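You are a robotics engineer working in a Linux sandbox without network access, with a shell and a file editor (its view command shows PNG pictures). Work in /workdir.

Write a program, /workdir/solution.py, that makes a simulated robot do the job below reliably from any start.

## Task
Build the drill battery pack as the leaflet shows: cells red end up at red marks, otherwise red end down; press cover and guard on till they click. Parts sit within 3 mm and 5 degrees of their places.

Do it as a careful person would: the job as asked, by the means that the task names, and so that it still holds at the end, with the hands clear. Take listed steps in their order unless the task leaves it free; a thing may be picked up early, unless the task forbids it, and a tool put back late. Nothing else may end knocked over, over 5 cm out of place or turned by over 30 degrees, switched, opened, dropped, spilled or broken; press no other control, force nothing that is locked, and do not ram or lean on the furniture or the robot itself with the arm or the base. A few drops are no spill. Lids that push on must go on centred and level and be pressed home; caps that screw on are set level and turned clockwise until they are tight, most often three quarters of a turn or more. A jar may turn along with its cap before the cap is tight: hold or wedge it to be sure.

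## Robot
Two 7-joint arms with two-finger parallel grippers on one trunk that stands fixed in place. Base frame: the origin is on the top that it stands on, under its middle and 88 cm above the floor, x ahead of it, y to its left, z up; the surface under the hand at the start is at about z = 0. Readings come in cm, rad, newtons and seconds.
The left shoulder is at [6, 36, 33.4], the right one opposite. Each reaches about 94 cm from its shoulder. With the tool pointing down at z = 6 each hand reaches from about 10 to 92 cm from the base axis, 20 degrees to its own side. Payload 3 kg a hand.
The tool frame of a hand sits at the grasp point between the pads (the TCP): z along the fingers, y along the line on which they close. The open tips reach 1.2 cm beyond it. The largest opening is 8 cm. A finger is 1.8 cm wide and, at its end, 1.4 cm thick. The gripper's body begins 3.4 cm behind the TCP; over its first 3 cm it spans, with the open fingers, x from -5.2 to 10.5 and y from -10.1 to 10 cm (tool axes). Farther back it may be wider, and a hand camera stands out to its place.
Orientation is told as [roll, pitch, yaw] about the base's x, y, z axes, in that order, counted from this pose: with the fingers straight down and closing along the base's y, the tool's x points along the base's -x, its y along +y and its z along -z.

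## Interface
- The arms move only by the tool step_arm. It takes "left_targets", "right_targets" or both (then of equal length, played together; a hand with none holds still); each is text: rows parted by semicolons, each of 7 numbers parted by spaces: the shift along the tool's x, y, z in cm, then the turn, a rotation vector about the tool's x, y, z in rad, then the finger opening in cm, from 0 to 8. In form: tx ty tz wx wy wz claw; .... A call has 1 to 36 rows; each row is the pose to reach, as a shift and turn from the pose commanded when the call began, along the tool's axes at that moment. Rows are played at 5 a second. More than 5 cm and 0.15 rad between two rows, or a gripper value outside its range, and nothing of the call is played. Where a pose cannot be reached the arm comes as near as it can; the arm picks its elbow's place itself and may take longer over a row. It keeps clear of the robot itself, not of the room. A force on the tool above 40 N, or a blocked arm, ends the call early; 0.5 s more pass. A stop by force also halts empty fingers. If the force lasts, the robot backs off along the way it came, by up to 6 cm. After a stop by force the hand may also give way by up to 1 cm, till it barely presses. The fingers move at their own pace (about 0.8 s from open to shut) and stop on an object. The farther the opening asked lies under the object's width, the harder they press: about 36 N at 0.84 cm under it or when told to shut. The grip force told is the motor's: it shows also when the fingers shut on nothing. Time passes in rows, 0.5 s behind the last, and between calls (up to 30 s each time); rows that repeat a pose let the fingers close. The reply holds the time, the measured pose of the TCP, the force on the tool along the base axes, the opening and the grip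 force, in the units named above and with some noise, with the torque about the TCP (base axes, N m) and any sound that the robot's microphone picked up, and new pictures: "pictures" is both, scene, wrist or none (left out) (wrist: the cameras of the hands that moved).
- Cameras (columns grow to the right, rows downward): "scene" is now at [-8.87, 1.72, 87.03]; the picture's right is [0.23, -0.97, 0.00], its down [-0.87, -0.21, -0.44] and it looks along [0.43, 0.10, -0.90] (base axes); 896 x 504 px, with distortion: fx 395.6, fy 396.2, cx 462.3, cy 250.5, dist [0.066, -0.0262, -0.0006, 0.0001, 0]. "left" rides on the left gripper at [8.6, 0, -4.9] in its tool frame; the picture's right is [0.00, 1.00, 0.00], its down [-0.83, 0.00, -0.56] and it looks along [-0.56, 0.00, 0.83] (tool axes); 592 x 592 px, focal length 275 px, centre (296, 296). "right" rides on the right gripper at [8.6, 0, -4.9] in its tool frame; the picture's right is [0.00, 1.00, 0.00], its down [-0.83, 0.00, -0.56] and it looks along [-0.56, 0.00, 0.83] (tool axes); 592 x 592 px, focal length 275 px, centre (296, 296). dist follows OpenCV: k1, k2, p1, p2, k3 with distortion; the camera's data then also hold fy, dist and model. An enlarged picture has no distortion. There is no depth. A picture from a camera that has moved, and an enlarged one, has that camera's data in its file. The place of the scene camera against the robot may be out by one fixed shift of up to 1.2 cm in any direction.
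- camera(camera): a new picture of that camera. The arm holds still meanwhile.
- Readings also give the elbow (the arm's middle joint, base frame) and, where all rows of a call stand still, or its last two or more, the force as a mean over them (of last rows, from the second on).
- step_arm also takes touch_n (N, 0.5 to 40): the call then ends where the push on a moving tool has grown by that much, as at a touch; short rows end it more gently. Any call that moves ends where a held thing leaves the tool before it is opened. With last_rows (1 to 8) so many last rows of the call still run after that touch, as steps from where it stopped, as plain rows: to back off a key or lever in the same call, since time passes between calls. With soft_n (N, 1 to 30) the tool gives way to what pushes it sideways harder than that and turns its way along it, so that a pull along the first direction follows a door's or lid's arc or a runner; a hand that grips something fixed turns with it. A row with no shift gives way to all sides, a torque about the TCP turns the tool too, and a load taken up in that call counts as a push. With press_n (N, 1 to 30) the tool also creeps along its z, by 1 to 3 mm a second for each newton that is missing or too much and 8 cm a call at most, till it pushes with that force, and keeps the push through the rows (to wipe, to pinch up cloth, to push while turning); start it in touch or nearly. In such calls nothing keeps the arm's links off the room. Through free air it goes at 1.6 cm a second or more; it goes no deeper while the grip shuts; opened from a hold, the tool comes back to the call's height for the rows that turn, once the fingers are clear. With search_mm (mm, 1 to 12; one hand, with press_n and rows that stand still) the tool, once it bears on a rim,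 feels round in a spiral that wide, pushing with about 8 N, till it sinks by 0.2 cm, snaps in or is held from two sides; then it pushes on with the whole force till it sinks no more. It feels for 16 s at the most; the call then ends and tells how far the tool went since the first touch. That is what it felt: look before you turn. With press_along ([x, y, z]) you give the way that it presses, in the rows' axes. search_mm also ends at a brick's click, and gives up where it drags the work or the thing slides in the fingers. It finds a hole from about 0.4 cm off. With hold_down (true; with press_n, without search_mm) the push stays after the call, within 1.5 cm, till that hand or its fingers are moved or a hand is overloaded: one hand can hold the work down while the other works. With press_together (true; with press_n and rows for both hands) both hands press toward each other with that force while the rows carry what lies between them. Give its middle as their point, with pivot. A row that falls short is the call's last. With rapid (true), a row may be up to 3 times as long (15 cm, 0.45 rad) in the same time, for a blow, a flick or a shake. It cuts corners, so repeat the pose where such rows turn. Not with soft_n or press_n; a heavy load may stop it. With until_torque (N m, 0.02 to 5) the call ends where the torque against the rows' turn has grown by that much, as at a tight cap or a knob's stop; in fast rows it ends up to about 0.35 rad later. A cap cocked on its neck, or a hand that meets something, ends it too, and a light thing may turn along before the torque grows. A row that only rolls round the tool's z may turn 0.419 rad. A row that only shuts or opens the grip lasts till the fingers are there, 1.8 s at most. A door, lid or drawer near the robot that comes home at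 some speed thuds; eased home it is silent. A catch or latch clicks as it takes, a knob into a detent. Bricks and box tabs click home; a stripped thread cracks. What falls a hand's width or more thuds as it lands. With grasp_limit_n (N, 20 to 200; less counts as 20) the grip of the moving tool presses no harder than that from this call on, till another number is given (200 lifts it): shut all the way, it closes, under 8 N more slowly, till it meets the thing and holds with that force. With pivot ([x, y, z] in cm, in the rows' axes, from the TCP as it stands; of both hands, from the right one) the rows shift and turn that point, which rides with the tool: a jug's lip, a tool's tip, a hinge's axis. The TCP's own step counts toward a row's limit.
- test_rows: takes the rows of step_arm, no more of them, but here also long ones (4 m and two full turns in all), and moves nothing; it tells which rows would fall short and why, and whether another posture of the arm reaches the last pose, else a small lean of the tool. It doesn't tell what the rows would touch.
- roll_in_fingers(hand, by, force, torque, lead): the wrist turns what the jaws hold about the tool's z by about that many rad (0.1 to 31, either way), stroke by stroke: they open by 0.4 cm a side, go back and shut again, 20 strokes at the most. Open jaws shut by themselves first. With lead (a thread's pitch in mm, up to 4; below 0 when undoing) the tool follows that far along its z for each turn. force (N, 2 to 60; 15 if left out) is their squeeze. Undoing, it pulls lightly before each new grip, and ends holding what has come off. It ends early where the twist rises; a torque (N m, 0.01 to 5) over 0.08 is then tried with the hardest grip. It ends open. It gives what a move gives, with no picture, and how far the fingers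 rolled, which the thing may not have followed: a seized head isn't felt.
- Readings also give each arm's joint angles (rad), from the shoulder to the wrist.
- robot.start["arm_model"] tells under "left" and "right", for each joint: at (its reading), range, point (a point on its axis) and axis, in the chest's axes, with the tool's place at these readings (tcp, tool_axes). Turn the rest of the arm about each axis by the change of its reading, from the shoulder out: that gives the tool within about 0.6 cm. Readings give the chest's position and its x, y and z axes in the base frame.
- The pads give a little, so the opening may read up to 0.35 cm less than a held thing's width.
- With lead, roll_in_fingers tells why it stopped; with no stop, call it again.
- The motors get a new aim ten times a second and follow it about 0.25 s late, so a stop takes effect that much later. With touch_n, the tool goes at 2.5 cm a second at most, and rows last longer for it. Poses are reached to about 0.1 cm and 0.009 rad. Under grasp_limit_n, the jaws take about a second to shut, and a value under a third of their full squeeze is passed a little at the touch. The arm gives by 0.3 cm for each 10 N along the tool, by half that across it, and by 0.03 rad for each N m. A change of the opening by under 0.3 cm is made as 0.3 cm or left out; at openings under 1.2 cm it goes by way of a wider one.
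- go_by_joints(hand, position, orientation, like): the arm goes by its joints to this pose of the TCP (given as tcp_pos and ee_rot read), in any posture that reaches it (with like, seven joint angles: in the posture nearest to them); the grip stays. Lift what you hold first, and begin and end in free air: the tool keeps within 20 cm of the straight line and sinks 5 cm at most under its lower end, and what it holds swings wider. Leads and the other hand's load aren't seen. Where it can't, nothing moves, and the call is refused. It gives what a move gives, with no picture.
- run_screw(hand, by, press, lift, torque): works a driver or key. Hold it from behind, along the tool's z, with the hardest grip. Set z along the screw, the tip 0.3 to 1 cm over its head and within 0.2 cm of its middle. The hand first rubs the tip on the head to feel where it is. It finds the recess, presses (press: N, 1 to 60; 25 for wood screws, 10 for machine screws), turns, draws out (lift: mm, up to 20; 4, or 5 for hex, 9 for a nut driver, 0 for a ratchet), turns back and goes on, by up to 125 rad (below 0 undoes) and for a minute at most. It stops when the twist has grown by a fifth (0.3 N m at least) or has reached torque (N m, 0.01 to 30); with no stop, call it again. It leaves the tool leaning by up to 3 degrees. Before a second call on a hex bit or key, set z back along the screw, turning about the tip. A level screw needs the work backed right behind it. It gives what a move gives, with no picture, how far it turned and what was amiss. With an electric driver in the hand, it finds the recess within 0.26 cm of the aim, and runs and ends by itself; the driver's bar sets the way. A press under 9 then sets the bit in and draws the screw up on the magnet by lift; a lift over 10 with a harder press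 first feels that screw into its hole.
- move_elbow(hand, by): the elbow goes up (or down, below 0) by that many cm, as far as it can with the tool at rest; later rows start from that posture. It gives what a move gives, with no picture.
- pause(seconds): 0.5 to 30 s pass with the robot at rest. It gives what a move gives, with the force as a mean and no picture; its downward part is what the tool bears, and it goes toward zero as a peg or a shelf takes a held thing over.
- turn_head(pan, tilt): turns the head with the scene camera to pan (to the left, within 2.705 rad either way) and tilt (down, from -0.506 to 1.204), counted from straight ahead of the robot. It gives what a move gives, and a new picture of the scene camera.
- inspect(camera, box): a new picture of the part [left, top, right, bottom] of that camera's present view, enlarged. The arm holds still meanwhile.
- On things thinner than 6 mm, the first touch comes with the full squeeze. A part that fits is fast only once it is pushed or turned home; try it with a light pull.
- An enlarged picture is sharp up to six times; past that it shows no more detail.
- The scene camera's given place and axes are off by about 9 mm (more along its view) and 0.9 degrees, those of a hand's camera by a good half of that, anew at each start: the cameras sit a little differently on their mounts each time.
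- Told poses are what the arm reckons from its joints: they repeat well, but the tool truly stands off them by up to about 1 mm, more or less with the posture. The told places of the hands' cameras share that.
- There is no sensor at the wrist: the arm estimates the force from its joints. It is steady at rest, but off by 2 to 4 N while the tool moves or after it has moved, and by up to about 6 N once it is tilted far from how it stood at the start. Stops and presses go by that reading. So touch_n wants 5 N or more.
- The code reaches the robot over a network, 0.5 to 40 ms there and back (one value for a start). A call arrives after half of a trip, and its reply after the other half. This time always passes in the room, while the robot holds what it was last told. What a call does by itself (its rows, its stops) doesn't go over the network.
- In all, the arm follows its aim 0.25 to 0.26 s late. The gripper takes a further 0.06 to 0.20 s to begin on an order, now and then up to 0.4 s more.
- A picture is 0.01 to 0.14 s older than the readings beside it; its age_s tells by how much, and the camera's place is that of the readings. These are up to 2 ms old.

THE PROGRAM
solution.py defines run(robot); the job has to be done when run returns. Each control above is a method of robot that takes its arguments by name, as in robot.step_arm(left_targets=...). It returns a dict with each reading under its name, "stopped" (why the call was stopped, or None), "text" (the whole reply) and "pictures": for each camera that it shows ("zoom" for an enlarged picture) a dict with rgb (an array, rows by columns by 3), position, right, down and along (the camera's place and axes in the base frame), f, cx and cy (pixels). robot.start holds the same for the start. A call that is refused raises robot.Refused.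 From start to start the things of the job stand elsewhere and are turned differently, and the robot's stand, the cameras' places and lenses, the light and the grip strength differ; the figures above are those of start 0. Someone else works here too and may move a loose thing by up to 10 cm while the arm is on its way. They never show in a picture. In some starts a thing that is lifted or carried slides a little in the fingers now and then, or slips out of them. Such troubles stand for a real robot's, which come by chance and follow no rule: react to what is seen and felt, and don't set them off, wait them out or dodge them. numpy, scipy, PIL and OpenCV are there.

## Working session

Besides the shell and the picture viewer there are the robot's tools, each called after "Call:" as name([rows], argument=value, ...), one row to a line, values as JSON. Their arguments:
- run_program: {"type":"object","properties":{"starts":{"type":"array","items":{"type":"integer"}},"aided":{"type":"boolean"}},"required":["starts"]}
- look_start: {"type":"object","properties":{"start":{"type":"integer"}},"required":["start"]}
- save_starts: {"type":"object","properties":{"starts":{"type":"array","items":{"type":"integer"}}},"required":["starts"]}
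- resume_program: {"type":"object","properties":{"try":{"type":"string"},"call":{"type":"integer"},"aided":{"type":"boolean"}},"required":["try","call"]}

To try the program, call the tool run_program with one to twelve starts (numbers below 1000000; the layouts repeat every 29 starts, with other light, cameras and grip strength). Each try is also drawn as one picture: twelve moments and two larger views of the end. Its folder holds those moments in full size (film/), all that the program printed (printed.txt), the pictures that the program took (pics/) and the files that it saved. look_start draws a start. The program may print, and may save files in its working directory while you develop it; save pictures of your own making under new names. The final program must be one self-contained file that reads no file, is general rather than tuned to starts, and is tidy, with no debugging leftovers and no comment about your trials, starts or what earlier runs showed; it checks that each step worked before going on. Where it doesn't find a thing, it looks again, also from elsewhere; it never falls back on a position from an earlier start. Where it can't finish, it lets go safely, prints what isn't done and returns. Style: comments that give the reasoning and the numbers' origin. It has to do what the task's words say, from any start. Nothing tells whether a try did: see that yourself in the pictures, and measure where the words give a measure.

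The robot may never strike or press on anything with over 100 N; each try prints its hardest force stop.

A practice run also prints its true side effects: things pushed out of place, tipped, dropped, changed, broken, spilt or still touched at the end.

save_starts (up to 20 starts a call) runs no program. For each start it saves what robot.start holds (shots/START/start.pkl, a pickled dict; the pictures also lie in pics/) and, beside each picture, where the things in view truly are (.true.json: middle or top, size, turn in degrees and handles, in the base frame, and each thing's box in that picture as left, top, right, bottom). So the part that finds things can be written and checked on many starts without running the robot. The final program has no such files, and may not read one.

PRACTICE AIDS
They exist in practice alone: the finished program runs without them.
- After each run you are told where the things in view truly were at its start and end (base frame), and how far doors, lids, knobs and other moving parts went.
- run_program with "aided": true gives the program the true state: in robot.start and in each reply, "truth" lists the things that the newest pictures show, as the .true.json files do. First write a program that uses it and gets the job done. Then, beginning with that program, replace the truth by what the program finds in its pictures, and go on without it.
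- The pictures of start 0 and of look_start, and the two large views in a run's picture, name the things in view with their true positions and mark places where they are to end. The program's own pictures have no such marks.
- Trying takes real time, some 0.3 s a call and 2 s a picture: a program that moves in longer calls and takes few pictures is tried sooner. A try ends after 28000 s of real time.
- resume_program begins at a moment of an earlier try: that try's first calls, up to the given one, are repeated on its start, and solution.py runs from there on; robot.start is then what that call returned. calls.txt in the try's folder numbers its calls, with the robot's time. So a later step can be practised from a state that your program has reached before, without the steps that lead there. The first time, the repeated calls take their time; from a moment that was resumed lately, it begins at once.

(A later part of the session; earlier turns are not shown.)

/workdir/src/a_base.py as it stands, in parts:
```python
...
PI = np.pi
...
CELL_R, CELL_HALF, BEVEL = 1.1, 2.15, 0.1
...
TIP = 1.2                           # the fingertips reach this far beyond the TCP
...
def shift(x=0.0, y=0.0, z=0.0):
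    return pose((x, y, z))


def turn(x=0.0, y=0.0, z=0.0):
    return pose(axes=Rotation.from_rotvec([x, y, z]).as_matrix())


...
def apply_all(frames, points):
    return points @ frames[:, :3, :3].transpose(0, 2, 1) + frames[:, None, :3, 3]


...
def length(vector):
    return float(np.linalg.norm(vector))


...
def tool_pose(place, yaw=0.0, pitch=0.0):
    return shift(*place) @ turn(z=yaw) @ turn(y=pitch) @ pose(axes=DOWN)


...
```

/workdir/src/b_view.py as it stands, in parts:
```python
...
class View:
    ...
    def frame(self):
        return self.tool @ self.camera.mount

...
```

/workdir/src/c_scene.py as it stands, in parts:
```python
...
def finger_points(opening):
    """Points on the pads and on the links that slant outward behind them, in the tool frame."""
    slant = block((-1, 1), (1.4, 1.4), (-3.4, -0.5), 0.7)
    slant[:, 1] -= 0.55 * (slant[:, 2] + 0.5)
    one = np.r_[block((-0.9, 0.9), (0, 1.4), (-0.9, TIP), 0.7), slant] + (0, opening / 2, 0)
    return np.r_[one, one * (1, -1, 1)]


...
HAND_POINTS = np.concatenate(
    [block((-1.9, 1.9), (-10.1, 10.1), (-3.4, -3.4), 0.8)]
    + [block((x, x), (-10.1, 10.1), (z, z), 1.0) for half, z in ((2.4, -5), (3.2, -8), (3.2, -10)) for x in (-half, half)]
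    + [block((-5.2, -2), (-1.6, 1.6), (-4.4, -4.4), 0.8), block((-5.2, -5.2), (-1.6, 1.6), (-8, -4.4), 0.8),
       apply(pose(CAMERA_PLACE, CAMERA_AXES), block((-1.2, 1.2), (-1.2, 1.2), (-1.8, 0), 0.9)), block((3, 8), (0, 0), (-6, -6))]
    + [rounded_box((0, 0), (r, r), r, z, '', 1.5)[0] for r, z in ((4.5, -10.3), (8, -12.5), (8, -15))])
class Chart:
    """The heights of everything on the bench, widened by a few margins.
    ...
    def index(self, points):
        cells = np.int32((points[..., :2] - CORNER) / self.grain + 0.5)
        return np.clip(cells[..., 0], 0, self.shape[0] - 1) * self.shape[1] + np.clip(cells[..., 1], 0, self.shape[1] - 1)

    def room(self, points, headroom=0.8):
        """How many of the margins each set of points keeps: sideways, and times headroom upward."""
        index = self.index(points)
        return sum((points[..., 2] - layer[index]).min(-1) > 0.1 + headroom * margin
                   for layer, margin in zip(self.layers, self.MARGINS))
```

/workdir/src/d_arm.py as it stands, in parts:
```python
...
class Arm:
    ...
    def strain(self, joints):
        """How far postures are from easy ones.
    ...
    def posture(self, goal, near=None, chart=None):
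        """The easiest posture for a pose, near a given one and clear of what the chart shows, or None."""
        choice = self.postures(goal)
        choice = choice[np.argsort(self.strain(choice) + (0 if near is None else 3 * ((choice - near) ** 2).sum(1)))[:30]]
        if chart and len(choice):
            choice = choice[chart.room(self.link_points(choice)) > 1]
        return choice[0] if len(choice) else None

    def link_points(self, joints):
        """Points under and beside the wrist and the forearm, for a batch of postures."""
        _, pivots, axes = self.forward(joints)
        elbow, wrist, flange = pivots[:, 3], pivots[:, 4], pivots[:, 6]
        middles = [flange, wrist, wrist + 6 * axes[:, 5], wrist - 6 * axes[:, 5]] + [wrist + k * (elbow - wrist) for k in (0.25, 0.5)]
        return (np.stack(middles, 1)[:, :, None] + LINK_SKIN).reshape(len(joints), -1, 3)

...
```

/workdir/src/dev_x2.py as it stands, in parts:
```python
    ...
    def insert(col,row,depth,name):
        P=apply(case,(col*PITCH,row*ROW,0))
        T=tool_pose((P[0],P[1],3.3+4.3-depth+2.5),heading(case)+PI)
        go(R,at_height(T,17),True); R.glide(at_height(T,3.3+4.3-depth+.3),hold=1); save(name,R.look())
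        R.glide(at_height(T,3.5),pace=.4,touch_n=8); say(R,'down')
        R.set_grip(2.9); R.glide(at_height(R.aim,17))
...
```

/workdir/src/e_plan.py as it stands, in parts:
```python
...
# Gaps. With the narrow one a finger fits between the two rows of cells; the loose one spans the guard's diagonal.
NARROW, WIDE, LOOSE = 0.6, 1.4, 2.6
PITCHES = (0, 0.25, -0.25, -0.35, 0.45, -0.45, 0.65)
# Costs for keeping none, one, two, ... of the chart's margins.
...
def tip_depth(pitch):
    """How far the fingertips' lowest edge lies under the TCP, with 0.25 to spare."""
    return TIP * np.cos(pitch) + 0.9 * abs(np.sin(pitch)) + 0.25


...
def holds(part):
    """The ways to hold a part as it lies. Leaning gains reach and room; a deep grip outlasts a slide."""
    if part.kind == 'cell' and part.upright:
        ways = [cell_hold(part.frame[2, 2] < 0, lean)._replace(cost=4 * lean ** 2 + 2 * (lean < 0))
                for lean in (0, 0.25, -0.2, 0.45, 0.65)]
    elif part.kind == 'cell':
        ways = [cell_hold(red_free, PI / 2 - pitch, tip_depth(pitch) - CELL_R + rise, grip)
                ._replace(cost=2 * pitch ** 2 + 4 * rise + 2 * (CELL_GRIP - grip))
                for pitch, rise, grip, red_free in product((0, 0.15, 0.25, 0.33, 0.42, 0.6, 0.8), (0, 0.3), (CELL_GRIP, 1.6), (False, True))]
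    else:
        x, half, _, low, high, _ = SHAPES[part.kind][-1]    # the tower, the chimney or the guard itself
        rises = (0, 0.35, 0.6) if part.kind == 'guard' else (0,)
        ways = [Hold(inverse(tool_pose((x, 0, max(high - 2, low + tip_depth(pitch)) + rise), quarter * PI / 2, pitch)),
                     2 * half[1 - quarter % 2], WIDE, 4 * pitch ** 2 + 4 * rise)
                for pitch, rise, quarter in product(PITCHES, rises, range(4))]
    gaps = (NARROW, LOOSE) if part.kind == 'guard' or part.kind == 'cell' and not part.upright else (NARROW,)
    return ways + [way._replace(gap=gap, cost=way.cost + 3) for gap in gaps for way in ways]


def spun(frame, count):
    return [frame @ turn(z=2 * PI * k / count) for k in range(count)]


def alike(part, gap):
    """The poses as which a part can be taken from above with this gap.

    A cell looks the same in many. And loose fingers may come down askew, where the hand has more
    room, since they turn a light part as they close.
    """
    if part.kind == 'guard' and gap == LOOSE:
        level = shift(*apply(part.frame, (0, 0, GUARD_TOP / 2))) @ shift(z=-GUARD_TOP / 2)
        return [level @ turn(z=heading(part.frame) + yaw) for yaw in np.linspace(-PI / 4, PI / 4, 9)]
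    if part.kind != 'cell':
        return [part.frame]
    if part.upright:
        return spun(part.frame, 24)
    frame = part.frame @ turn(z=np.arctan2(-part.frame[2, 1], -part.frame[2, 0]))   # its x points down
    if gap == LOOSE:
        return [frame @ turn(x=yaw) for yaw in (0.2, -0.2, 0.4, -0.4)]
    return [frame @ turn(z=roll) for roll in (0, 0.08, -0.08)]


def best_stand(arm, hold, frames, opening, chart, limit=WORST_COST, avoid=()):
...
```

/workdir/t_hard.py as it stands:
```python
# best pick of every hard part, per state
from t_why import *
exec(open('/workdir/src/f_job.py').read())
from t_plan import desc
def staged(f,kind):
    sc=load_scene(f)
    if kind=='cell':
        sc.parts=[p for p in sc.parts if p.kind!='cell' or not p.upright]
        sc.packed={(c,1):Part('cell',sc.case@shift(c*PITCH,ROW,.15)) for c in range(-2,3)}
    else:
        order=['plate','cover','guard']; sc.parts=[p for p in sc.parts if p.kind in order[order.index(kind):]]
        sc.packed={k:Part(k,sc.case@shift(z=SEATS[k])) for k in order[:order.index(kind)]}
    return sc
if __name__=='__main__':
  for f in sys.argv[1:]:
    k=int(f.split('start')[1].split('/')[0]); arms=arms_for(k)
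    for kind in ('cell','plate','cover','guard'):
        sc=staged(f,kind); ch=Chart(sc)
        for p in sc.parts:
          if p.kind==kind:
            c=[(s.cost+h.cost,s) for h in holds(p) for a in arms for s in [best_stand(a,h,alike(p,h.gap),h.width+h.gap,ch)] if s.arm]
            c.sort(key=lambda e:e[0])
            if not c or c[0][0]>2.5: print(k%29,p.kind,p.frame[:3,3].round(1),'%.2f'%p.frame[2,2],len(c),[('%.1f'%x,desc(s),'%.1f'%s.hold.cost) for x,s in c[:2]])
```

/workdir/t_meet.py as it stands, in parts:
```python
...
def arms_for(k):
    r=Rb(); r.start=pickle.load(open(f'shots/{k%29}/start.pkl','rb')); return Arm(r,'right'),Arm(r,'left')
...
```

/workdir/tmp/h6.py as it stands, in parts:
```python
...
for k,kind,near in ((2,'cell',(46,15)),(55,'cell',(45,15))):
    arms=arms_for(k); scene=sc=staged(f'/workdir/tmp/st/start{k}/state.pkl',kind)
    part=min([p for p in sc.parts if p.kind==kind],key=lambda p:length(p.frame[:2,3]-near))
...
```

```bash
cd /workdir && cp -r src /tmp/src_bak_c7 && python - <<'E'
p='src/e_plan.py'; s=open(p).read()
s=s.replace("""NARROW, WIDE, LOOSE = 0.6, 1.4, 2.6
""","""NARROW, WIDE, LOOSE, FULL = 0.6, 1.4, 2.6, 8 - 2 * CELL_R
""")
s=s.replace("""    gaps = (NARROW, LOOSE) if part.kind == 'guard' or part.kind == 'cell' and not part.upright else (NARROW,)
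""","""    gaps = (NARROW, LOOSE) if part.kind == 'guard' else (NARROW, LOOSE, FULL) if part.kind == 'cell' and not part.upright else (NARROW,)
""")
s=s.replace("""    if gap == LOOSE:
        return [frame @ turn(x=yaw) for yaw in (0.2, -0.2, 0.4, -0.4)]
""","""    if gap == LOOSE:
        return [frame @ turn(x=yaw) for yaw in (0.2, -0.2, 0.4, -0.4)]
    if gap == FULL:
        return [frame @ turn(x=yaw) @ shift(y=side) for yaw in (0, 0.2, -0.2) for side in (2.3, -2.3, 1.9, -1.9)]
""")
open(p,'w').write(s)
E
python t_blk.py 2 cell 46 14.9; python t_blk.py 55 cell 45.3 15.2
```

```text
2 [45.98 14.88  1.09] [ 1.   -0.03 -0.  ]
gap5.8 c4.6 [44.4 12.6  2. ] z [ 0.41 -0.01 -0.91] yaw-2 f2 0.54  h1 0.33 [10.1 -1.2 -5. ] [33.1 11.8  2.4] [(0.2, 0), (0.7, 2)]
gap5.8 c5.6 [43.9 12.6  2. ] z [ 0.32 -0.01 -0.95] yaw-2 f1 0.14  h1 0.30 [-4.4  1.6 -4.4] [46.7 14.2  7.6] [(0.1, 0), (0.1, 2)]
gap5.8 c4.6 [44.4 13.   2. ] z [ 0.41 -0.01 -0.91] yaw-2 f2 0.54  h0 0.06 [-4.4  1.6 -4.4] [46.7 14.6  7.8] [(0.2, 0), (0.8, 2)]
gap5.8 c3.4 [44.4 12.6  1.7] z [ 0.41 -0.01 -0.91] yaw-2 f2 0.24  h0 0.03 [10.1 -1.2 -5. ] [33.1 11.8  2.1] [(0.2, 0), (0.8, 2)]
gap5.8 c4.4 [43.9 12.6  1.7] z [ 0.32 -0.01 -0.95] yaw-2 f0 -0.16 [43.1  8.7  0.7] h0 0.00 [-4.4  1.6 -4.4] [46.7 14.2  7.3] [(0.1, 0), (0.1, 2)]
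gap5.8 c5.6 [43.9 13.   2. ] z [ 0.32 -0.01 -0.95] yaw-2 f1 0.14  h0 -0.20 [-4.4  1.6 -4.4] [46.7 14.6  7.6] [(0.1, 0), (0.1, 2)]
gap5.8 c5.8 [44.3 12.3  2. ] z [ 0.4   0.07 -0.91] yaw10 f0 -0.36 [43.2 16.8  0.5] h1 0.33 [10.1 -0.4 -5. ] [33.3 10.   2.4] [(0.2, 0), (0.2, 4)]
gap5.8 c3.4 [44.4 13.   1.7] z [ 0.41 -0.01 -0.91] yaw-2 f2 0.24  h0 -0.24 [-4.4  1.6 -4.4] [46.7 14.6  7.5] [(0.2, 0), (0.9, 1)]
gap5.8 c5.8 [44.2 12.7  2. ] z [ 0.4   0.07 -0.91] yaw10 f0 -0.36 [43.2 16.5  0.5] h0 -0.11 [-5.2  1.6 -4.4] [46.9 14.7  8.1] [(0.2, 0), (0.2, 3)]
gap5.8 c5.6 [43.5 13.1  2. ] z [ 0.31 -0.07 -0.95] yaw-13 f0 -0.36 [42.1  9.3  0.5] h1 0.69 [10.6  0.4 -5.7] [32.  16.2  3.9] [(0.1, 1), (0.2, 2)]
gap2.6 c5.8 [44.  14.1  2. ] z [ 0.38  0.15 -0.91] yaw21 f0 -0.36 [42.8 16.2  0.5] h0 -0.11 [-5.2  0.  -4.4] [46.8 15.2  8.1] [(0.2, 0), (0.5, 2)]
gap5.8 c5.6 [43.6 13.5  2. ] z [ 0.31 -0.07 -0.95] yaw-13 f0 -0.36 [42.2  9.7  0.5] h0 -0.20 [-4.4  1.6 -4.4] [46.6 14.4  7.6] [(0.1, 0), (0.3, 2)]
26 [45.3  15.24  1.09] [ 1.    0.06 -0.  ]
gap5.8 c4.4 [44.  12.9  2. ] z [ 0.32  0.02 -0.95] yaw3 f1 0.14  h0 -0.19 [-4.4  1.6 -4.4] [46.6 14.6  7.6] [(0.1, 0), (0.1, 2)]
gap5.8 c5.6 [43.4 12.8  2. ] z [ 0.32  0.02 -0.95] yaw3 f0 -0.35 [42.7 16.8  0.5] h0 0.07 [-5.2  1.6 -4.4] [46.8 14.6  7.8] [(0.1, 0), (0.1, 3)]
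gap5.8 c4.4 [43.5 13.2  2. ] z [ 0.32 -0.05 -0.95] yaw-8 f0 -0.35 [42.5  9.3  0.5] h0 0.07 [-5.2  1.6 -4.4] [47.2 14.3  7.8] [(0.1, 0), (0.1, 2)]
gap5.8 c5.6 [43.  13.3  2. ] z [ 0.32 -0.05 -0.95] yaw-8 f0 -0.35 [43.1 17.3  0.5] h0 0.13 [10.1  1.2 -5. ] [32.1 16.   3.4] [(0.1, 0), (0.2, 3)]
gap5.8 c4.6 [43.9 12.9  2. ] z [ 0.41  0.02 -0.91] yaw3 f2 0.13  h0 -0.37 [10.6 -1.2 -5.7] [32.  10.9  2.9] [(0.2, 0), (0.5, 3)]
gap5.8 c5.8 [43.8 12.5  2. ] z [ 0.39  0.1  -0.91] yaw15 f0 -0.35 [42.5 16.3  0.5] h0 -0.37 [10.6  1.2 -5.7] [31.9 10.6  2.9] [(0.2, 0), (0.4, 4)]
gap5.8 c5.8 [43.7 12.9  2. ] z [ 0.39  0.1  -0.91] yaw15 f0 -0.35 [42.4 16.6  0.5] h0 -0.37 [10.6  0.4 -5.7] [32.  10.2  2.9] [(0.2, 0), (0.3, 4)]
gap5.8 c4.6 [43.5 13.2  2. ] z [ 0.4  -0.06 -0.91] yaw-8 f0 -0.35 [42.6  9.3  0.5] h0 -0.37 [10.6  1.2 -5.7] [31.8 16.1  2.9] [(0.2, 3), (1.1, 0)]
gap5.8 c4.6 [43.5 13.6  2. ] z [ 0.4  -0.06 -0.91] yaw-8 f0 -0.35 [42.6  9.7  0.5] h0 -0.37 [10.6  1.2 -5.7] [31.8 16.4  2.9] [(0.2, 3), (1.1, 0)]
gap5.8 c3.2 [44.  12.9  1.7] z [ 0.32  0.02 -0.95] yaw3 f0 -0.16 [43.  18.2  0.7] h0 -0.49 [-4.4  1.6 -4.4] [46.6 14.6  7.3] [(0.1, 0), (0.1, 2)]
gap2.6 c5.8 [43.3 15.9  2. ] z [ 0.38 -0.14 -0.91] yaw-20 f0 -0.35 [42.2 13.8  0.5] h0 -0.37 [10.6  0.4 -5.7] [32.1 20.3  2.9] [(0.2, 3), (1.4, 1)]
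gap5.8 c5.6 [43.9 12.5  2. ] z [ 0.31  0.08 -0.95] yaw15 f0 -0.35 [42.4 16.2  0.5] h0 -0.43 [-5.2  1.6 -4.4] [46.9 14.9  7.8] [(0.1, 0), (0.3, 3)]
```

```bash
cd /workdir && cat > tmp/m1.py <<'E'
import sys; sys.path.insert(0,'/workdir')
from t_hard import *
for k in (2,55):
    sc=staged(f'tmp/st/start{k}/state.pkl','cell'); ch=Chart(sc)
    H=sc.others
    xs=np.arange(42,52.1,0.6); ys=np.arange(27,2,-0.9)
    print(k%29,'  x:',' '.join('%4.1f'%x for x in xs))
    for y in ys:
        print('y %5.1f'%y,' '.join('%4.1f'%H.reshape(-1)[ch.index(np.array([x,y,0]))] for x in xs))
    print([(p.kind,p.frame[:3,3].round(1).tolist()) for p in sc.parts if p.kind!='cell' or not p.upright])
E
python tmp/m1.py; cat t_hard.py | head -30
```

```text
2   x: 42.0 42.6 43.2 43.8 44.4 45.0 45.6 46.2 46.8 47.4 48.0 48.6 49.2 49.8 50.4 51.0 51.6
y  27.0  0.0  0.0  0.0  0.0  0.0  0.0  0.0  0.0  0.0  0.0  0.0  0.0  0.0  0.0  0.0  0.0  0.0
y  26.1  0.0  0.0  0.0  0.0  0.0  0.0  0.0  0.0  0.0  0.0  0.0  0.0  0.0  0.0  0.0  0.0  0.0
y  25.2  0.0  0.0  0.0  0.0  0.0  0.0  0.0  0.0  0.0  0.0  0.0  0.0  0.0  0.0  0.0  0.0  0.0
y  24.3  0.0  0.0  0.0  0.0  0.0  0.0  0.0  0.0  0.0  0.0  0.0  0.0  0.0  0.0  0.0  0.0  0.0
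y  23.4  0.0  0.0  0.0  0.0  0.0  0.0  0.0  0.0  0.0  0.0  0.0  0.0  0.0  0.0  0.0  0.0  0.0
y  22.5  0.0  0.0  0.0  0.0  0.0  0.0  0.0  0.0  0.0  0.0  0.0  0.0  0.0  0.0  0.0  0.0  0.0
y  21.6  0.0  0.0  0.0  0.0  0.0  0.0  0.0  0.0  0.0  0.0  0.0  0.0  0.0  0.0  0.0  0.0  0.0
y  20.7  0.0  0.0  0.0  0.0  0.0  0.0  0.0  0.0  0.0  0.0  0.0  0.0 11.2 11.8 11.8 11.8 11.8
y  19.8  0.0  0.0  0.0  0.0  0.0  0.0  0.0  0.0  0.0  0.0  0.0 11.8 13.2 13.2 13.2 13.2 13.2
y  18.9  0.0  0.0  0.0  0.0  0.0  0.0  0.0  0.0  0.0  0.0  0.0 13.8 14.8 15.2 15.2 15.2 14.8
y  18.0  0.0  0.0  0.0  0.0  0.0  0.0  0.0  0.0  0.0  0.0  0.0 15.2 16.8 16.8 16.8 16.8 16.8
y  17.1  0.0  0.0  0.0  0.0  0.0  0.0  0.0  0.0  0.0  0.0  0.0 17.2 33.0 33.0 33.0 33.0 33.0
y  16.2  0.0  0.0  0.0  0.0  0.0  0.0  0.0  7.8  8.2  8.8  8.8 17.8 33.0 33.0 33.0 33.0 33.0
y  15.3  0.0  0.0  0.0  0.0  0.0  0.0  0.0  7.8  8.2  8.8  8.8 33.0 33.0 33.0 33.0 33.0 33.0
y  14.4  0.0  0.0  0.0  0.0  0.0  0.0  0.0  0.0  7.8  7.8 12.8 33.0 33.0 33.0 33.0 33.0 33.0
y  13.5  0.0  0.0  0.0  0.0  0.0  0.0  0.0  0.0  0.0  0.0  0.0 17.8 33.0 33.0 17.8 33.0 33.0
y  12.6  0.0  0.0  0.0  0.0  0.0  0.0  0.0  0.0  0.0  0.0  0.0 17.8 33.0 33.0 33.0 17.2 33.0
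y  11.7  0.0  0.0  0.0  0.0  0.0  0.0  0.0  0.0  0.0  0.0  0.0 17.8 33.0 33.0 33.0 17.8 33.0
y  10.8  0.0  0.0  0.0  0.0  0.0  0.0  0.0  0.0  0.0  5.2  7.2 17.2 33.0 33.0 33.0 17.8 33.0
y   9.9  0.0  0.0  0.0  0.0  0.0  0.0  0.0  0.0  0.0  6.2  9.8 16.8 17.2 16.8 17.8 17.8 33.0
y   9.0  0.0  0.0  0.0  0.0  0.0  0.0  0.0  0.0  0.0  5.8 10.2 33.0 33.0 17.8 17.8 17.2 33.0
y   8.1  0.0  0.0  0.0  0.0  0.0  0.0  0.0  0.0  0.0  0.0  0.0 33.0 33.0 17.8 17.2 17.2 17.2
y   7.2  0.0  0.0  0.0  0.0  0.0  0.0  0.0  0.0  0.0  0.0  0.0 33.0 33.0 17.8 16.8 16.2 15.8
y   6.3  0.0  0.0  0.0  0.0  0.0  0.0  0.0  0.0  0.0  0.0  0.0 33.0 33.0 33.0 16.2 16.2 16.2
y   5.4  0.0  0.0  0.0  0.0  0.0  0.0  0.0  0.0  0.0  0.0  0.0 17.2 33.0 33.0 16.8 15.8 15.8
y   4.5  0.0  0.0  0.0  0.0  0.0  0.0  0.0  0.0  0.0  0.0  0.0 17.2 33.0 17.8 16.8 15.2 15.2
y   3.6  0.0  0.0  0.0  0.0  0.0  0.0  0.0  0.0  0.0  0.0  0.0 16.2 33.0 33.0 17.8 14.8 14.8
y   2.7  0.0  0.0  0.0  0.0  0.0  0.0  0.0  0.0  0.0  0.0  7.2 15.8 17.8 17.8 17.8 14.2 14.2
[('cover', [37.4, -9.2, 0.9]), ('plate', [22.2, -9.1, 0.9]), ('guard', [23.9, 41.4, 0.9]), ('cell', [47.0, 45.9, 1.1]), ('cell', [46.0, 14.9, 1.1])]
26   x: 42.0 42.6 43.2 43.8 44.4 45.0 45.6 46.2 46.8 47.4 48.0 48.6 49.2 49.8 50.4 51.0 51.6
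y  27.0  0.0  0.0  0.0  0.0  0.0  0.0  0.0  0.0  0.0  0.0  0.0  0.0  0.0  0.0  0.0  0.0  0.0
y  26.1  0.0  0.0  0.0  0.0  0.0  0.0  0.0  0.0  0.0  0.0  0.0  0.0  0.0  0.0  0.0  0.0  0.0
y  25.2  0.0  0.0  0.0  0.0  0.0  0.0  0.0  0.0  0.0  0.0  0.0  0.0  0.0  0.0  0.0  0.0  0.0
y  24.3  0.0  0.0  0.0  0.0  0.0  0.0  0.0  0.0  0.0  0.0  0.0  0.0  0.0  0.0  0.0  0.0  0.0
y  23.4  0.0  0.0  0.0  0.0  0.0  0.0  0.0  0.0  0.0  0.0  0.0  0.0  0.0  0.0  0.0  0.0  0.0
y  22.5  0.0  0.0  0.0  0.0  0.0  0.0  0.0  0.0  0.0  0.0  0.0  0.0  0.0  0.0  0.0  0.0  0.0
y  21.6  0.0  0.0  0.0  0.0  0.0  0.0  0.0  0.0  0.0  0.0  0.0  0.0  0.0  0.0  0.0  0.0  0.0
y  20.7  0.0  0.0  0.0  0.0  0.0  0.0  0.0  0.0  0.0  0.0  0.0  0.0 11.8 11.8 11.8 11.8 11.8
y  19.8  0.0  0.0  0.0  0.0  0.0  0.0  0.0  0.0  0.0  0.0  0.0 12.2 13.2 13.2 13.2 13.2 13.2
y  18.9  0.0  0.0  0.0  0.0  0.0  0.0  0.0  0.0  0.0  0.0  0.0 13.8 14.8 15.2 15.2 15.2 14.2
y  18.0  0.0  0.0  0.0  0.0  0.0  0.0  0.0  0.0  0.0  0.0  0.0 15.8 16.8 16.8 16.8 16.8 15.8
y  17.1  0.0  0.0  0.0  0.0  0.0  0.0  0.0  0.0  0.0  0.0  0.0 17.8 33.0 33.0 33.0 33.0 33.0
y  16.2  0.0  0.0  0.0  0.0  0.0  0.0  0.0  8.2  8.2  8.2  9.2 33.0 33.0 33.0 33.0 33.0 33.0
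y  15.3  0.0  0.0  0.0  0.0  0.0  0.0  0.0  8.2  8.8  8.8  8.8 33.0 33.0 33.0 33.0 33.0 17.8
y  14.4  0.0  0.0  0.0  0.0  0.0  0.0  0.0  0.0  7.8  7.8  7.8 33.0 33.0 33.0 33.0 33.0 33.0
y  13.5  0.0  0.0  0.0  0.0  0.0  0.0  0.0  0.0  0.0  0.0  6.2 33.0 33.0 33.0 33.0 33.0 33.0
y  12.6  0.0  0.0  0.0  0.0  0.0  0.0  0.0  0.0  0.0  0.0  0.0 33.0 33.0 33.0 33.0 33.0 33.0
y  11.7  0.0  0.0  0.0  0.0  0.0  0.0  0.0  0.0  0.0  0.0  0.0 33.0 33.0 33.0 33.0 33.0 33.0
y  10.8  0.0  0.0  0.0  0.0  0.0  0.0  0.0  0.0  0.0  5.8  5.8 33.0 33.0 33.0 33.0 33.0 33.0
y   9.9  0.0  0.0  0.0  0.0  0.0  0.0  0.0  0.0  0.0  6.2  6.2 33.0 33.0 33.0 33.0 33.0 33.0
y   9.0  0.0  0.0  0.0  0.0  0.0  0.0  0.0  0.0  0.0  5.8  5.8 33.0 33.0 33.0 33.0 17.8 17.8
y   8.1  0.0  0.0  0.0  0.0  0.0  0.0  0.0  0.0  0.0  0.0  0.0 33.0 33.0 33.0 33.0 33.0 33.0
y   7.2  0.0  0.0  0.0  0.0  0.0  0.0  0.0  0.0  0.0  0.0 17.8 33.0 33.0 33.0 17.8 33.0 33.0
y   6.3  0.0  0.0  0.0  0.0  0.0  0.0  0.0  0.0  0.0  0.0 33.0 33.0 33.0 33.0 33.0 33.0 33.0
y   5.4  0.0  0.0  0.0  0.0  0.0  0.0  0.0  0.0  0.0  0.0  8.2 33.0 33.0 33.0 33.0 33.0 33.0
y   4.5  0.0  0.0  0.0  0.0  0.0  0.0  0.0  0.0  0.0  0.0  0.0 17.8 17.8 17.8 17.8 17.8 17.8
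y   3.6  0.0  0.0  0.0  0.0  0.0  0.0  0.0  0.0  0.0  0.0 16.2 16.2 17.2 17.2 17.2 16.2 16.8
y   2.7  0.0  0.0  0.0  0.0  0.0  0.0  0.0  0.0  0.0  0.0  0.0 15.8 15.8 17.2 17.2 16.8 15.8
[('cover', [37.4, -17.1, 0.9]), ('plate', [21.9, -6.7, 0.9]), ('guard', [23.5, 26.4, 0.9]), ('cell', [45.3, 15.2, 1.1])]
# best pick of every hard part, per state
from t_why import *
exec(open('/workdir/src/f_job.py').read())
from t_plan import desc
def staged(f,kind):
    sc=load_scene(f)
    if kind=='cell':
        sc.parts=[p for p in sc.parts if p.kind!='cell' or not p.upright]
        sc.packed={(c,1):Part('cell',sc.case@shift(c*PITCH,ROW,.15)) for c in range(-2,3)}
    else:
        order=['plate','cover','guard']; sc.parts=[p for p in sc.parts if p.kind in order[order.index(kind):]]
        sc.packed={k:Part(k,sc.case@shift(z=SEATS[k])) for k in order[:order.index(kind)]}
    return sc
if __name__=='__main__':
  for f in sys.argv[1:]:
    k=int(f.split('start')[1].split('/')[0]); arms=arms_for(k)
    for kind in ('cell','plate','cover','guard'):
        sc=staged(f,kind); ch=Chart(sc)
        for p in sc.parts:
          if p.kind==kind:
            c=[(s.cost+h.cost,s) for h in holds(p) for a in arms for s in [best_stand(a,h,alike(p,h.gap),h.width+h.gap,ch)] if s.arm]
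            c.sort(key=lambda e:e[0])
            if not c or c[0][0]>2.5: print(k%29,p.kind,p.frame[:3,3].round(1),'%.2f'%p.frame[2,2],len(c),[('%.1f'%x,desc(s),'%.1f'%s.hold.cost) for x,s in c[:2]])
```

```bash
cd /workdir && cat > tmp/h7.py <<'E'
import sys; sys.path.insert(0,'/workdir')
from t_hard import *
for k,near in ((2,(46,14.9)),(55,(45.3,15.2))):
    sc=staged(f'tmp/st/start{k}/state.pkl','cell')
    part=min([p for p in sc.parts if p.kind=='cell'],key=lambda p:length(p.frame[:2,3]-near))
    ch=Chart(sc,[part]); arms=arms_for(k)
    for way in spun(shift(*part.frame[:3, 3]) @ turn(z=np.arctan2(part.frame[1, 2], part.frame[0, 2])), 2):
      for dist in (2,3,4.5,6):
        start=-1.1-.5
        options=list(product((0,.7,-.7,1.1,-1.1,1.5,-1.5,1.9,-1.9),(start+4,start-5.4),(-.7,-.2,.1),(0,PI),(0,-.15,-.25,-.3,-.35,-.45)))
        tools=np.array([way@tool_pose((x,y,z+tip_depth(p)),yaw,p) for x,y,z,yaw,p in options])
        sw=[np.concatenate([apply_all(tools,pts)+d*way[:3,1] for d in np.linspace(0,.5+dist,6)],1) for pts in (finger_points(8),HAND_POINTS)]
        fr,hr=ch.room(sw[0],0),ch.room(sw[1])
        g=(sw[1][...,2]-ch.layers[0][ch.index(sw[1])]).min(1)
        for face in (0,1):
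            idx=[i for i,o in enumerate(options) if (o[1]<0)==face and fr[i]>0]
            idx.sort(key=lambda i:-(hr[i]+min(g[i],1)-.3*abs(options[i][0])-.3*options[i][2]))
            i=idx[0]; print(k%29,way[:2,1].round(1),dist,'out' if face else 'in ',np.round(options[i],2),'f',fr[i],'h',hr[i],'%.2f'%g[i])
E
python tmp/h7.py
```

```text
2 [0. 1.] 2 in  [-1.5   2.4   0.1   0.   -0.45] f 1 h 2 0.39
2 [0. 1.] 2 out [-1.9 -7.   0.1  0.  -0.3] f 3 h 0 -0.35
2 [0. 1.] 3 in  [-1.5   2.4   0.1   0.   -0.45] f 1 h 2 0.39
2 [0. 1.] 3 out [-1.9 -7.   0.1  0.  -0.3] f 3 h 0 -0.35
2 [0. 1.] 4.5 in  [-1.5   2.4   0.1   0.   -0.45] f 1 h 2 0.39
2 [0. 1.] 4.5 out [-1.9  -7.    0.1   0.   -0.35] f 3 h 0 -0.47
2 [0. 1.] 6 in  [-1.5   2.4   0.1   0.   -0.45] f 1 h 2 0.39
2 [0. 1.] 6 out [-1.9  -7.    0.1   0.   -0.35] f 3 h 0 -0.47
2 [-0. -1.] 2 in  [ 1.9   2.4  -0.2   3.14 -0.35] f 3 h 2 1.05
2 [-0. -1.] 2 out [ 1.9  -7.   -0.7   3.14 -0.35] f 2 h 2 1.16
2 [-0. -1.] 3 in  [ 1.9   2.4   0.1   3.14 -0.3 ] f 3 h 0 -0.35
2 [-0. -1.] 3 out [ 1.5  -7.    0.1   3.14 -0.45] f 1 h 2 0.89
2 [-0. -1.] 4.5 in  [ 1.9   2.4   0.1   3.14 -0.3 ] f 3 h 0 -0.35
2 [-0. -1.] 4.5 out [ 1.5  -7.    0.1   3.14 -0.45] f 1 h 2 0.39
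2 [-0. -1.] 6 in  [ 1.5   2.4   0.1   3.14 -0.35] f 2 h 0 -3.46
2 [-0. -1.] 6 out [ 1.5  -7.    0.1   3.14 -0.45] f 1 h 2 0.39
26 [-0.1  1. ] 2 in  [-1.1   2.4   0.1   0.   -0.45] f 2 h 0 0.17
26 [-0.1  1. ] 2 out [-1.9  -7.   -0.2   0.   -0.35] f 4 h 2 1.03
26 [-0.1  1. ] 3 in  [-1.1   2.4   0.1   0.   -0.45] f 2 h 0 0.17
26 [-0.1  1. ] 3 out [-1.9  -7.   -0.2   0.   -0.35] f 4 h 2 1.03
26 [-0.1  1. ] 4.5 in  [-1.1   2.4   0.1   0.   -0.45] f 2 h 0 0.17
26 [-0.1  1. ] 4.5 out [-1.1  -7.    0.1   0.   -0.45] f 2 h 1 0.54
26 [-0.1  1. ] 6 in  [-1.1   2.4   0.1   0.   -0.45] f 2 h 0 0.17
26 [-0.1  1. ] 6 out [-1.1  -7.    0.1   0.   -0.45] f 2 h 1 0.39
26 [ 0.1 -1. ] 2 in  [ 1.9   2.4   0.1   3.14 -0.35] f 4 h 2 1.05
26 [ 0.1 -1. ] 2 out [ 1.1  -7.   -0.2   3.14 -0.35] f 2 h 3 1.03
26 [ 0.1 -1. ] 3 in  [ 1.9   2.4   0.1   3.14 -0.35] f 4 h 2 1.05
26 [ 0.1 -1. ] 3 out [ 1.5  -7.    0.1   3.14 -0.3 ] f 3 h 3 1.90
26 [ 0.1 -1. ] 4.5 in  [ 1.9   2.4   0.1   3.14 -0.35] f 4 h 2 1.05
26 [ 0.1 -1. ] 4.5 out [ 1.1  -7.    0.1   3.14 -0.45] f 2 h 0 0.17
26 [ 0.1 -1. ] 6 in  [ 1.9   2.4   0.1   3.14 -0.35] f 4 h 2 1.05
26 [ 0.1 -1. ] 6 out [ 1.1  -7.    0.1   3.14 -0.45] f 2 h 0 0.17
```

```bash
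cd /workdir && cat > tmp/h8.py <<'E'
import sys; sys.path.insert(0,'/workdir')
from t_hard import *
for k,near in ((2,(46,14.9)),(55,(45.3,15.2))):
    sc=staged(f'tmp/st/start{k}/state.pkl','cell')
    part=min([p for p in sc.parts if p.kind=='cell'],key=lambda p:length(p.frame[:2,3]-near))
    ch=Chart(sc,[part]); arms=arms_for(k)
    for way in spun(shift(*part.frame[:3, 3]) @ turn(z=np.arctan2(part.frame[1, 2], part.frame[0, 2])), 2):
      for dist in (4.5,6.5):
        start=-1.1-.6
        options=list(product((0,.7,-.7,1.4,-1.4),(0,.15,.3,.45),(-.4,0,.3),(0,PI),(0,-.25,-.35,-.45,-.6)))
        tools=np.array([way@shift(x,start,z)@turn(x=roll)@shift(y=4)@tool_pose((0,0,0),yaw,p)@shift(z=-TIP) for x,roll,z,yaw,p in options])
        sw=[np.concatenate([apply_all(tools,pts)+d*way[:3,1] for d in np.linspace(0,.6+dist,6)],1) for pts in (finger_points(8),HAND_POINTS)]
        fr,hr=ch.room(sw[0],0),ch.room(sw[1])
        g=(sw[1][...,2]-ch.layers[0][ch.index(sw[1])]).min(1)
        for roll in (0,.15,.3,.45):
            idx=[i for i,o in enumerate(options) if o[1]==roll and fr[i]>0]
            idx.sort(key=lambda i:-(hr[i]+min(g[i],1)-.3*abs(options[i][0])-.3*options[i][2]))
            if not idx: continue
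            i=idx[0]; st=[None if q is None else (round(float(a.strain(q[None])[0]),1),int(ch.room(a.link_points(q[None]))[0])) for a in arms for q in [a.posture(tools[i])]]
            print(k%29,way[:2,1].round(1),dist,np.round(options[i],2),'f',fr[i],'h',hr[i],'%.2f'%g[i],tools[i][:3,3].round(1),st)
E
python tmp/h8.py
```

```text
2 [0. 1.] 4.5 [-1.4   0.    0.3   0.   -0.45] f 3 h 0 -0.26 [44.1 17.2  2.5] [(0.1, 3), (1.1, 0)]
2 [0. 1.] 4.5 [-1.4   0.15  0.3   0.   -0.45] f 3 h 0 0.14 [44.1 17.   3.1] [(0.3, 2), (0.5, 4)]
2 [0. 1.] 4.5 [-1.4   0.3   0.3   0.   -0.45] f 3 h 1 0.33 [44.1 16.7  3.6] [(0.3, 4), (0.9, 4)]
2 [0. 1.] 4.5 [-1.4   0.45  0.3   0.   -0.45] f 2 h 1 0.26 [44.1 16.4  4.1] [(0.2, 4), (0.5, 1)]
2 [0. 1.] 6.5 [-1.4   0.    0.3   0.   -0.45] f 3 h 0 -0.26 [44.1 17.2  2.5] [(0.1, 3), (1.1, 0)]
2 [0. 1.] 6.5 [-1.4   0.15  0.3   0.   -0.45] f 3 h 0 0.14 [44.1 17.   3.1] [(0.3, 2), (0.5, 4)]
2 [0. 1.] 6.5 [-1.4   0.3   0.3   0.   -0.45] f 3 h 1 0.33 [44.1 16.7  3.6] [(0.3, 4), (0.9, 4)]
2 [0. 1.] 6.5 [-1.4   0.45  0.3   0.   -0.45] f 2 h 1 0.45 [44.1 16.4  4.1] [(0.2, 4), (0.5, 1)]
2 [-0. -1.] 4.5 [ 1.4   0.    0.3   3.14 -0.35] f 3 h 0 -0.83 [44.1 12.6  2.5] [(0.1, 0), (0.1, 3)]
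2 [-0. -1.] 4.5 [ 1.4   0.15  0.3   3.14 -0.45] f 3 h 0 0.14 [44.  12.8  3.1] [(0.1, 3), (1.0, 0)]
2 [-0. -1.] 4.5 [ 1.4   0.3   0.3   3.14 -0.45] f 3 h 1 0.33 [44.  13.1  3.6] [(0.1, 4), (1.6, 4)]
2 [-0. -1.] 4.5 [ 1.4   0.45  0.3   3.14 -0.45] f 2 h 1 0.26 [44.  13.5  4.1] [(0.1, 4), (1.4, 2)]
2 [-0. -1.] 6.5 [ 1.4   0.    0.3   3.14 -0.25] f 1 h 0 -16.45 [44.2 12.6  2.6] [(0.0, 0), (0.1, 0)]
2 [-0. -1.] 6.5 [ 1.4   0.15  0.3   3.14 -0.45] f 2 h 0 0.14 [44.  12.8  3.1] [(0.1, 3), (1.0, 0)]
2 [-0. -1.] 6.5 [ 1.4   0.3   0.3   3.14 -0.45] f 2 h 1 0.50 [44.  13.1  3.6] [(0.1, 4), (1.6, 4)]
2 [-0. -1.] 6.5 [ 1.4   0.45  0.3   3.14 -0.45] f 2 h 1 0.26 [44.  13.5  4.1] [(0.1, 4), (1.4, 2)]
26 [-0.1  1. ] 4.5 [-0.7   0.    0.3   0.   -0.45] f 3 h 0 -0.27 [43.9 17.5  2.5] [(0.1, 0), (1.1, 0)]
26 [-0.1  1. ] 4.5 [-0.7   0.15  0.3   0.   -0.45] f 3 h 0 0.13 [44.  17.3  3.1] [(0.2, 0), (0.4, 4)]
26 [-0.1  1. ] 4.5 [-0.7   0.3   0.3   0.   -0.45] f 3 h 1 0.33 [44.  17.   3.6] [(0.2, 3), (1.0, 3)]
26 [-0.1  1. ] 4.5 [-0.7   0.45  0.3   0.   -0.45] f 2 h 1 0.27 [44.  16.6  4.1] [(0.4, 4), (0.4, 0)]
26 [-0.1  1. ] 6.5 [-0.7   0.    0.3   0.   -0.45] f 3 h 0 -0.27 [43.9 17.5  2.5] [(0.1, 0), (1.1, 0)]
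26 [-0.1  1. ] 6.5 [-0.7   0.15  0.3   0.   -0.45] f 2 h 0 0.13 [44.  17.3  3.1] [(0.2, 0), (0.4, 4)]
26 [-0.1  1. ] 6.5 [-0.7   0.3   0.3   0.   -0.45] f 2 h 1 0.33 [44.  17.   3.6] [(0.2, 3), (1.0, 3)]
26 [-0.1  1. ] 6.5 [-0.7   0.45  0.3   0.   -0.45] f 2 h 1 0.27 [44.  16.6  4.1] [(0.4, 4), (0.4, 0)]
26 [ 0.1 -1. ] 4.5 [ 0.7   0.    0.3   3.14 -0.45] f 3 h 1 0.46 [44.2 12.9  2.5] [(0.2, 0), (0.7, 3)]
26 [ 0.1 -1. ] 4.5 [ 0.7   0.15  0.3   3.14 -0.45] f 3 h 0 0.13 [44.2 13.1  3.1] [(0.1, 0), (1.0, 0)]
26 [ 0.1 -1. ] 4.5 [ 0.7   0.3   0.3   3.14 -0.45] f 3 h 1 0.33 [44.2 13.4  3.6] [(0.1, 4), (1.6, 0)]
26 [ 0.1 -1. ] 4.5 [ 0.7   0.45  0.3   3.14 -0.45] f 2 h 0 0.13 [44.2 13.7  4.1] [(0.1, 4), (1.8, 4)]
26 [ 0.1 -1. ] 6.5 [ 0.7   0.    0.3   3.14 -0.45] f 3 h 1 0.46 [44.2 12.9  2.5] [(0.2, 0), (0.7, 3)]
26 [ 0.1 -1. ] 6.5 [ 0.7   0.15  0.3   3.14 -0.45] f 3 h 0 0.13 [44.2 13.1  3.1] [(0.1, 0), (1.0, 0)]
26 [ 0.1 -1. ] 6.5 [ 0.7   0.3   0.3   3.14 -0.45] f 3 h 1 0.33 [44.2 13.4  3.6] [(0.1, 4), (1.6, 0)]
26 [ 0.1 -1. ] 6.5 [ 0.7   0.45  0.3   3.14 -0.45] f 2 h 0 0.13 [44.2 13.7  4.1] [(0.1, 4), (1.8, 4)]
```

```bash
cd /workdir && cat > tmp/h8.py <<'E'
import sys; sys.path.insert(0,'/workdir')
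from t_hard import *
for k,near in ((2,(46,14.9)),(55,(45.3,15.2))):
    sc=staged(f'tmp/st/start{k}/state.pkl','cell')
    part=min([p for p in sc.parts if p.kind=='cell'],key=lambda p:length(p.frame[:2,3]-near))
    ch=Chart(sc,[part]); arms=arms_for(k)
    for way in spun(shift(*part.frame[:3, 3]) @ turn(z=np.arctan2(part.frame[1, 2], part.frame[0, 2])), 2):
      for dist in (6.5,):
        start=-1.1-.6
        options=list(product((0,.7,-.7,1.1,-1.1,1.5,-1.5),(0,.2,.3,.4),(0,.3,.6),(0,PI),(0,-.25,-.3,-.35,-.4,-.45,-.5)))
        tools=np.array([way@shift(x,start,z)@turn(x=roll)@shift(y=4)@tool_pose((0,0,0),yaw,p)@shift(z=-TIP) for x,roll,z,yaw,p in options])
        sw=[np.concatenate([apply_all(tools,pts)+d*way[:3,1] for d in np.linspace(0,.6+dist,6)],1) for pts in (finger_points(8),HAND_POINTS)]
        fr,hr=ch.room(sw[0],0),ch.room(sw[1])
        G=(sw[1][...,2]-ch.layers[1][ch.index(sw[1])]); g=G.min(1)
        for roll in (0,.2,.3,.4):
            idx=[i for i,o in enumerate(options) if o[1]==roll and fr[i]>0]
            idx.sort(key=lambda i:-(hr[i]+min(g[i],1)-.3*abs(options[i][0])-.3*options[i][2]))
            if not idx: continue
            i=idx[0]; st=[None if q is None else (round(float(a.strain(q[None])[0]),1),int(ch.room(a.link_points(q[None]))[0])) for a in arms for q in [a.posture(tools[i])]]
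            j=G[i].argmin()
            print(k%29,way[:2,1].round(1),dist,np.round(options[i],2),'f',fr[i],'h',hr[i],'%.2f'%g[i],tools[i][:3,3].round(1),st,HAND_POINTS[j%len(HAND_POINTS)].round(1),sw[1][i,j].round(1))
E
python tmp/h8.py
```

```text
2 [0. 1.] 6.5 [-1.1   0.    0.6   0.   -0.45] f 2 h 1 0.24 [44.4 17.2  2.8] [(0.1, 2), (1.1, 0)] [-5.2 -1.6 -4.4] [47.1 15.5  9. ]
2 [0. 1.] 6.5 [-1.1  0.2  0.6  0.  -0.5] f 2 h 2 0.68 [44.4 16.9  3.5] [(0.5, 4), (0.7, 4)] [-5.2 -1.6 -4.4] [46.8 15.5  9.4]
2 [0. 1.] 6.5 [-1.5   0.3   0.6   0.   -0.45] f 2 h 3 0.63 [44.  16.7  3.9] [(0.3, 4), (0.9, 4)] [-5.2 -1.6 -4.4] [46.8 16.1  9.4]
2 [0. 1.] 6.5 [-1.5   0.4   0.6   0.   -0.45] f 2 h 3 0.60 [44.  16.5  4.2] [(0.1, 4), (0.8, 1)] [-5.2 -1.6 -4.4] [46.7 15.4  9.4]
2 [-0. -1.] 6.5 [ 1.1   0.    0.6   3.14 -0.3 ] f 2 h 0 -15.89 [44.5 12.6  2.8] [(0.1, 0), (0.1, 1)] [ -7.9   1.3 -12.5] [48.3 13.8 17.1]
2 [-0. -1.] 6.5 [ 1.1   0.2   0.6   3.14 -0.45] f 2 h 2 0.57 [44.3 12.9  3.5] [(0.1, 3), (1.2, 0)] [10.6  1.2 -5.7] [32.3 13.2  3.8]
2 [-0. -1.] 6.5 [ 1.5   0.3   0.6   3.14 -0.45] f 2 h 2 0.80 [43.9 13.1  3.9] [(0.1, 4), (1.5, 4)] [10.6  1.2 -5.7] [31.9 14.8  4.1]
2 [-0. -1.] 6.5 [ 1.5   0.4   0.6   3.14 -0.45] f 2 h 3 0.60 [43.9 13.4  4.2] [(0.1, 4), (1.4, 3)] [-5.2  1.6 -4.4] [46.8 15.8  9.4]
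26 [-0.1  1. ] 6.5 [-0.7   0.    0.6   0.   -0.45] f 3 h 0 0.03 [43.9 17.5  2.8] [(0.1, 0), (1.1, 0)] [10.6 -1.2 -5.7] [32.  15.6  3.3]
26 [-0.1  1. ] 6.5 [-0.7   0.2   0.6   0.   -0.45] f 3 h 2 0.55 [44.  17.2  3.5] [(0.3, 0), (0.6, 4)] [10.6 -1.2 -5.7] [32.  15.2  3.8]
26 [-0.1  1. ] 6.5 [-0.7   0.3   0.6   0.   -0.45] f 3 h 2 0.63 [44.  17.   3.9] [(0.2, 3), (1.0, 3)] [-5.2 -1.6 -4.4] [46.8 15.2  9.4]
26 [-0.1  1. ] 6.5 [-0.7   0.4   0.6   0.   -0.45] f 3 h 2 0.61 [44.  16.7  4.2] [(0.1, 4), (0.6, 0)] [-5.2 -1.6 -4.4] [46.8 15.8  9.4]
26 [ 0.1 -1. ] 6.5 [ 1.1   0.    0.6   3.14 -0.4 ] f 3 h 2 0.63 [43.9 12.9  2.8] [(0.1, 0), (0.2, 3)] [-5.2  1.6 -4.4] [46.8 14.6  8.9]
26 [ 0.1 -1. ] 6.5 [ 0.7   0.2   0.6   3.14 -0.45] f 3 h 2 0.55 [44.2 13.2  3.5] [(0.1, 2), (1.1, 0)] [10.6  1.2 -5.7] [32.1 13.7  3.8]
26 [ 0.1 -1. ] 6.5 [ 0.7   0.3   0.6   3.14 -0.45] f 3 h 2 0.63 [44.2 13.4  3.9] [(0.1, 4), (1.5, 0)] [-5.2  1.6 -4.4] [46.8 15.5  9.4]
26 [ 0.1 -1. ] 6.5 [ 0.7   0.4   0.6   3.14 -0.45] f 3 h 2 0.61 [44.2 13.6  4.2] [(0.1, 4), (1.8, 4)] [-5.2  1.6 -4.4] [46.8 16.2  9.4]
```

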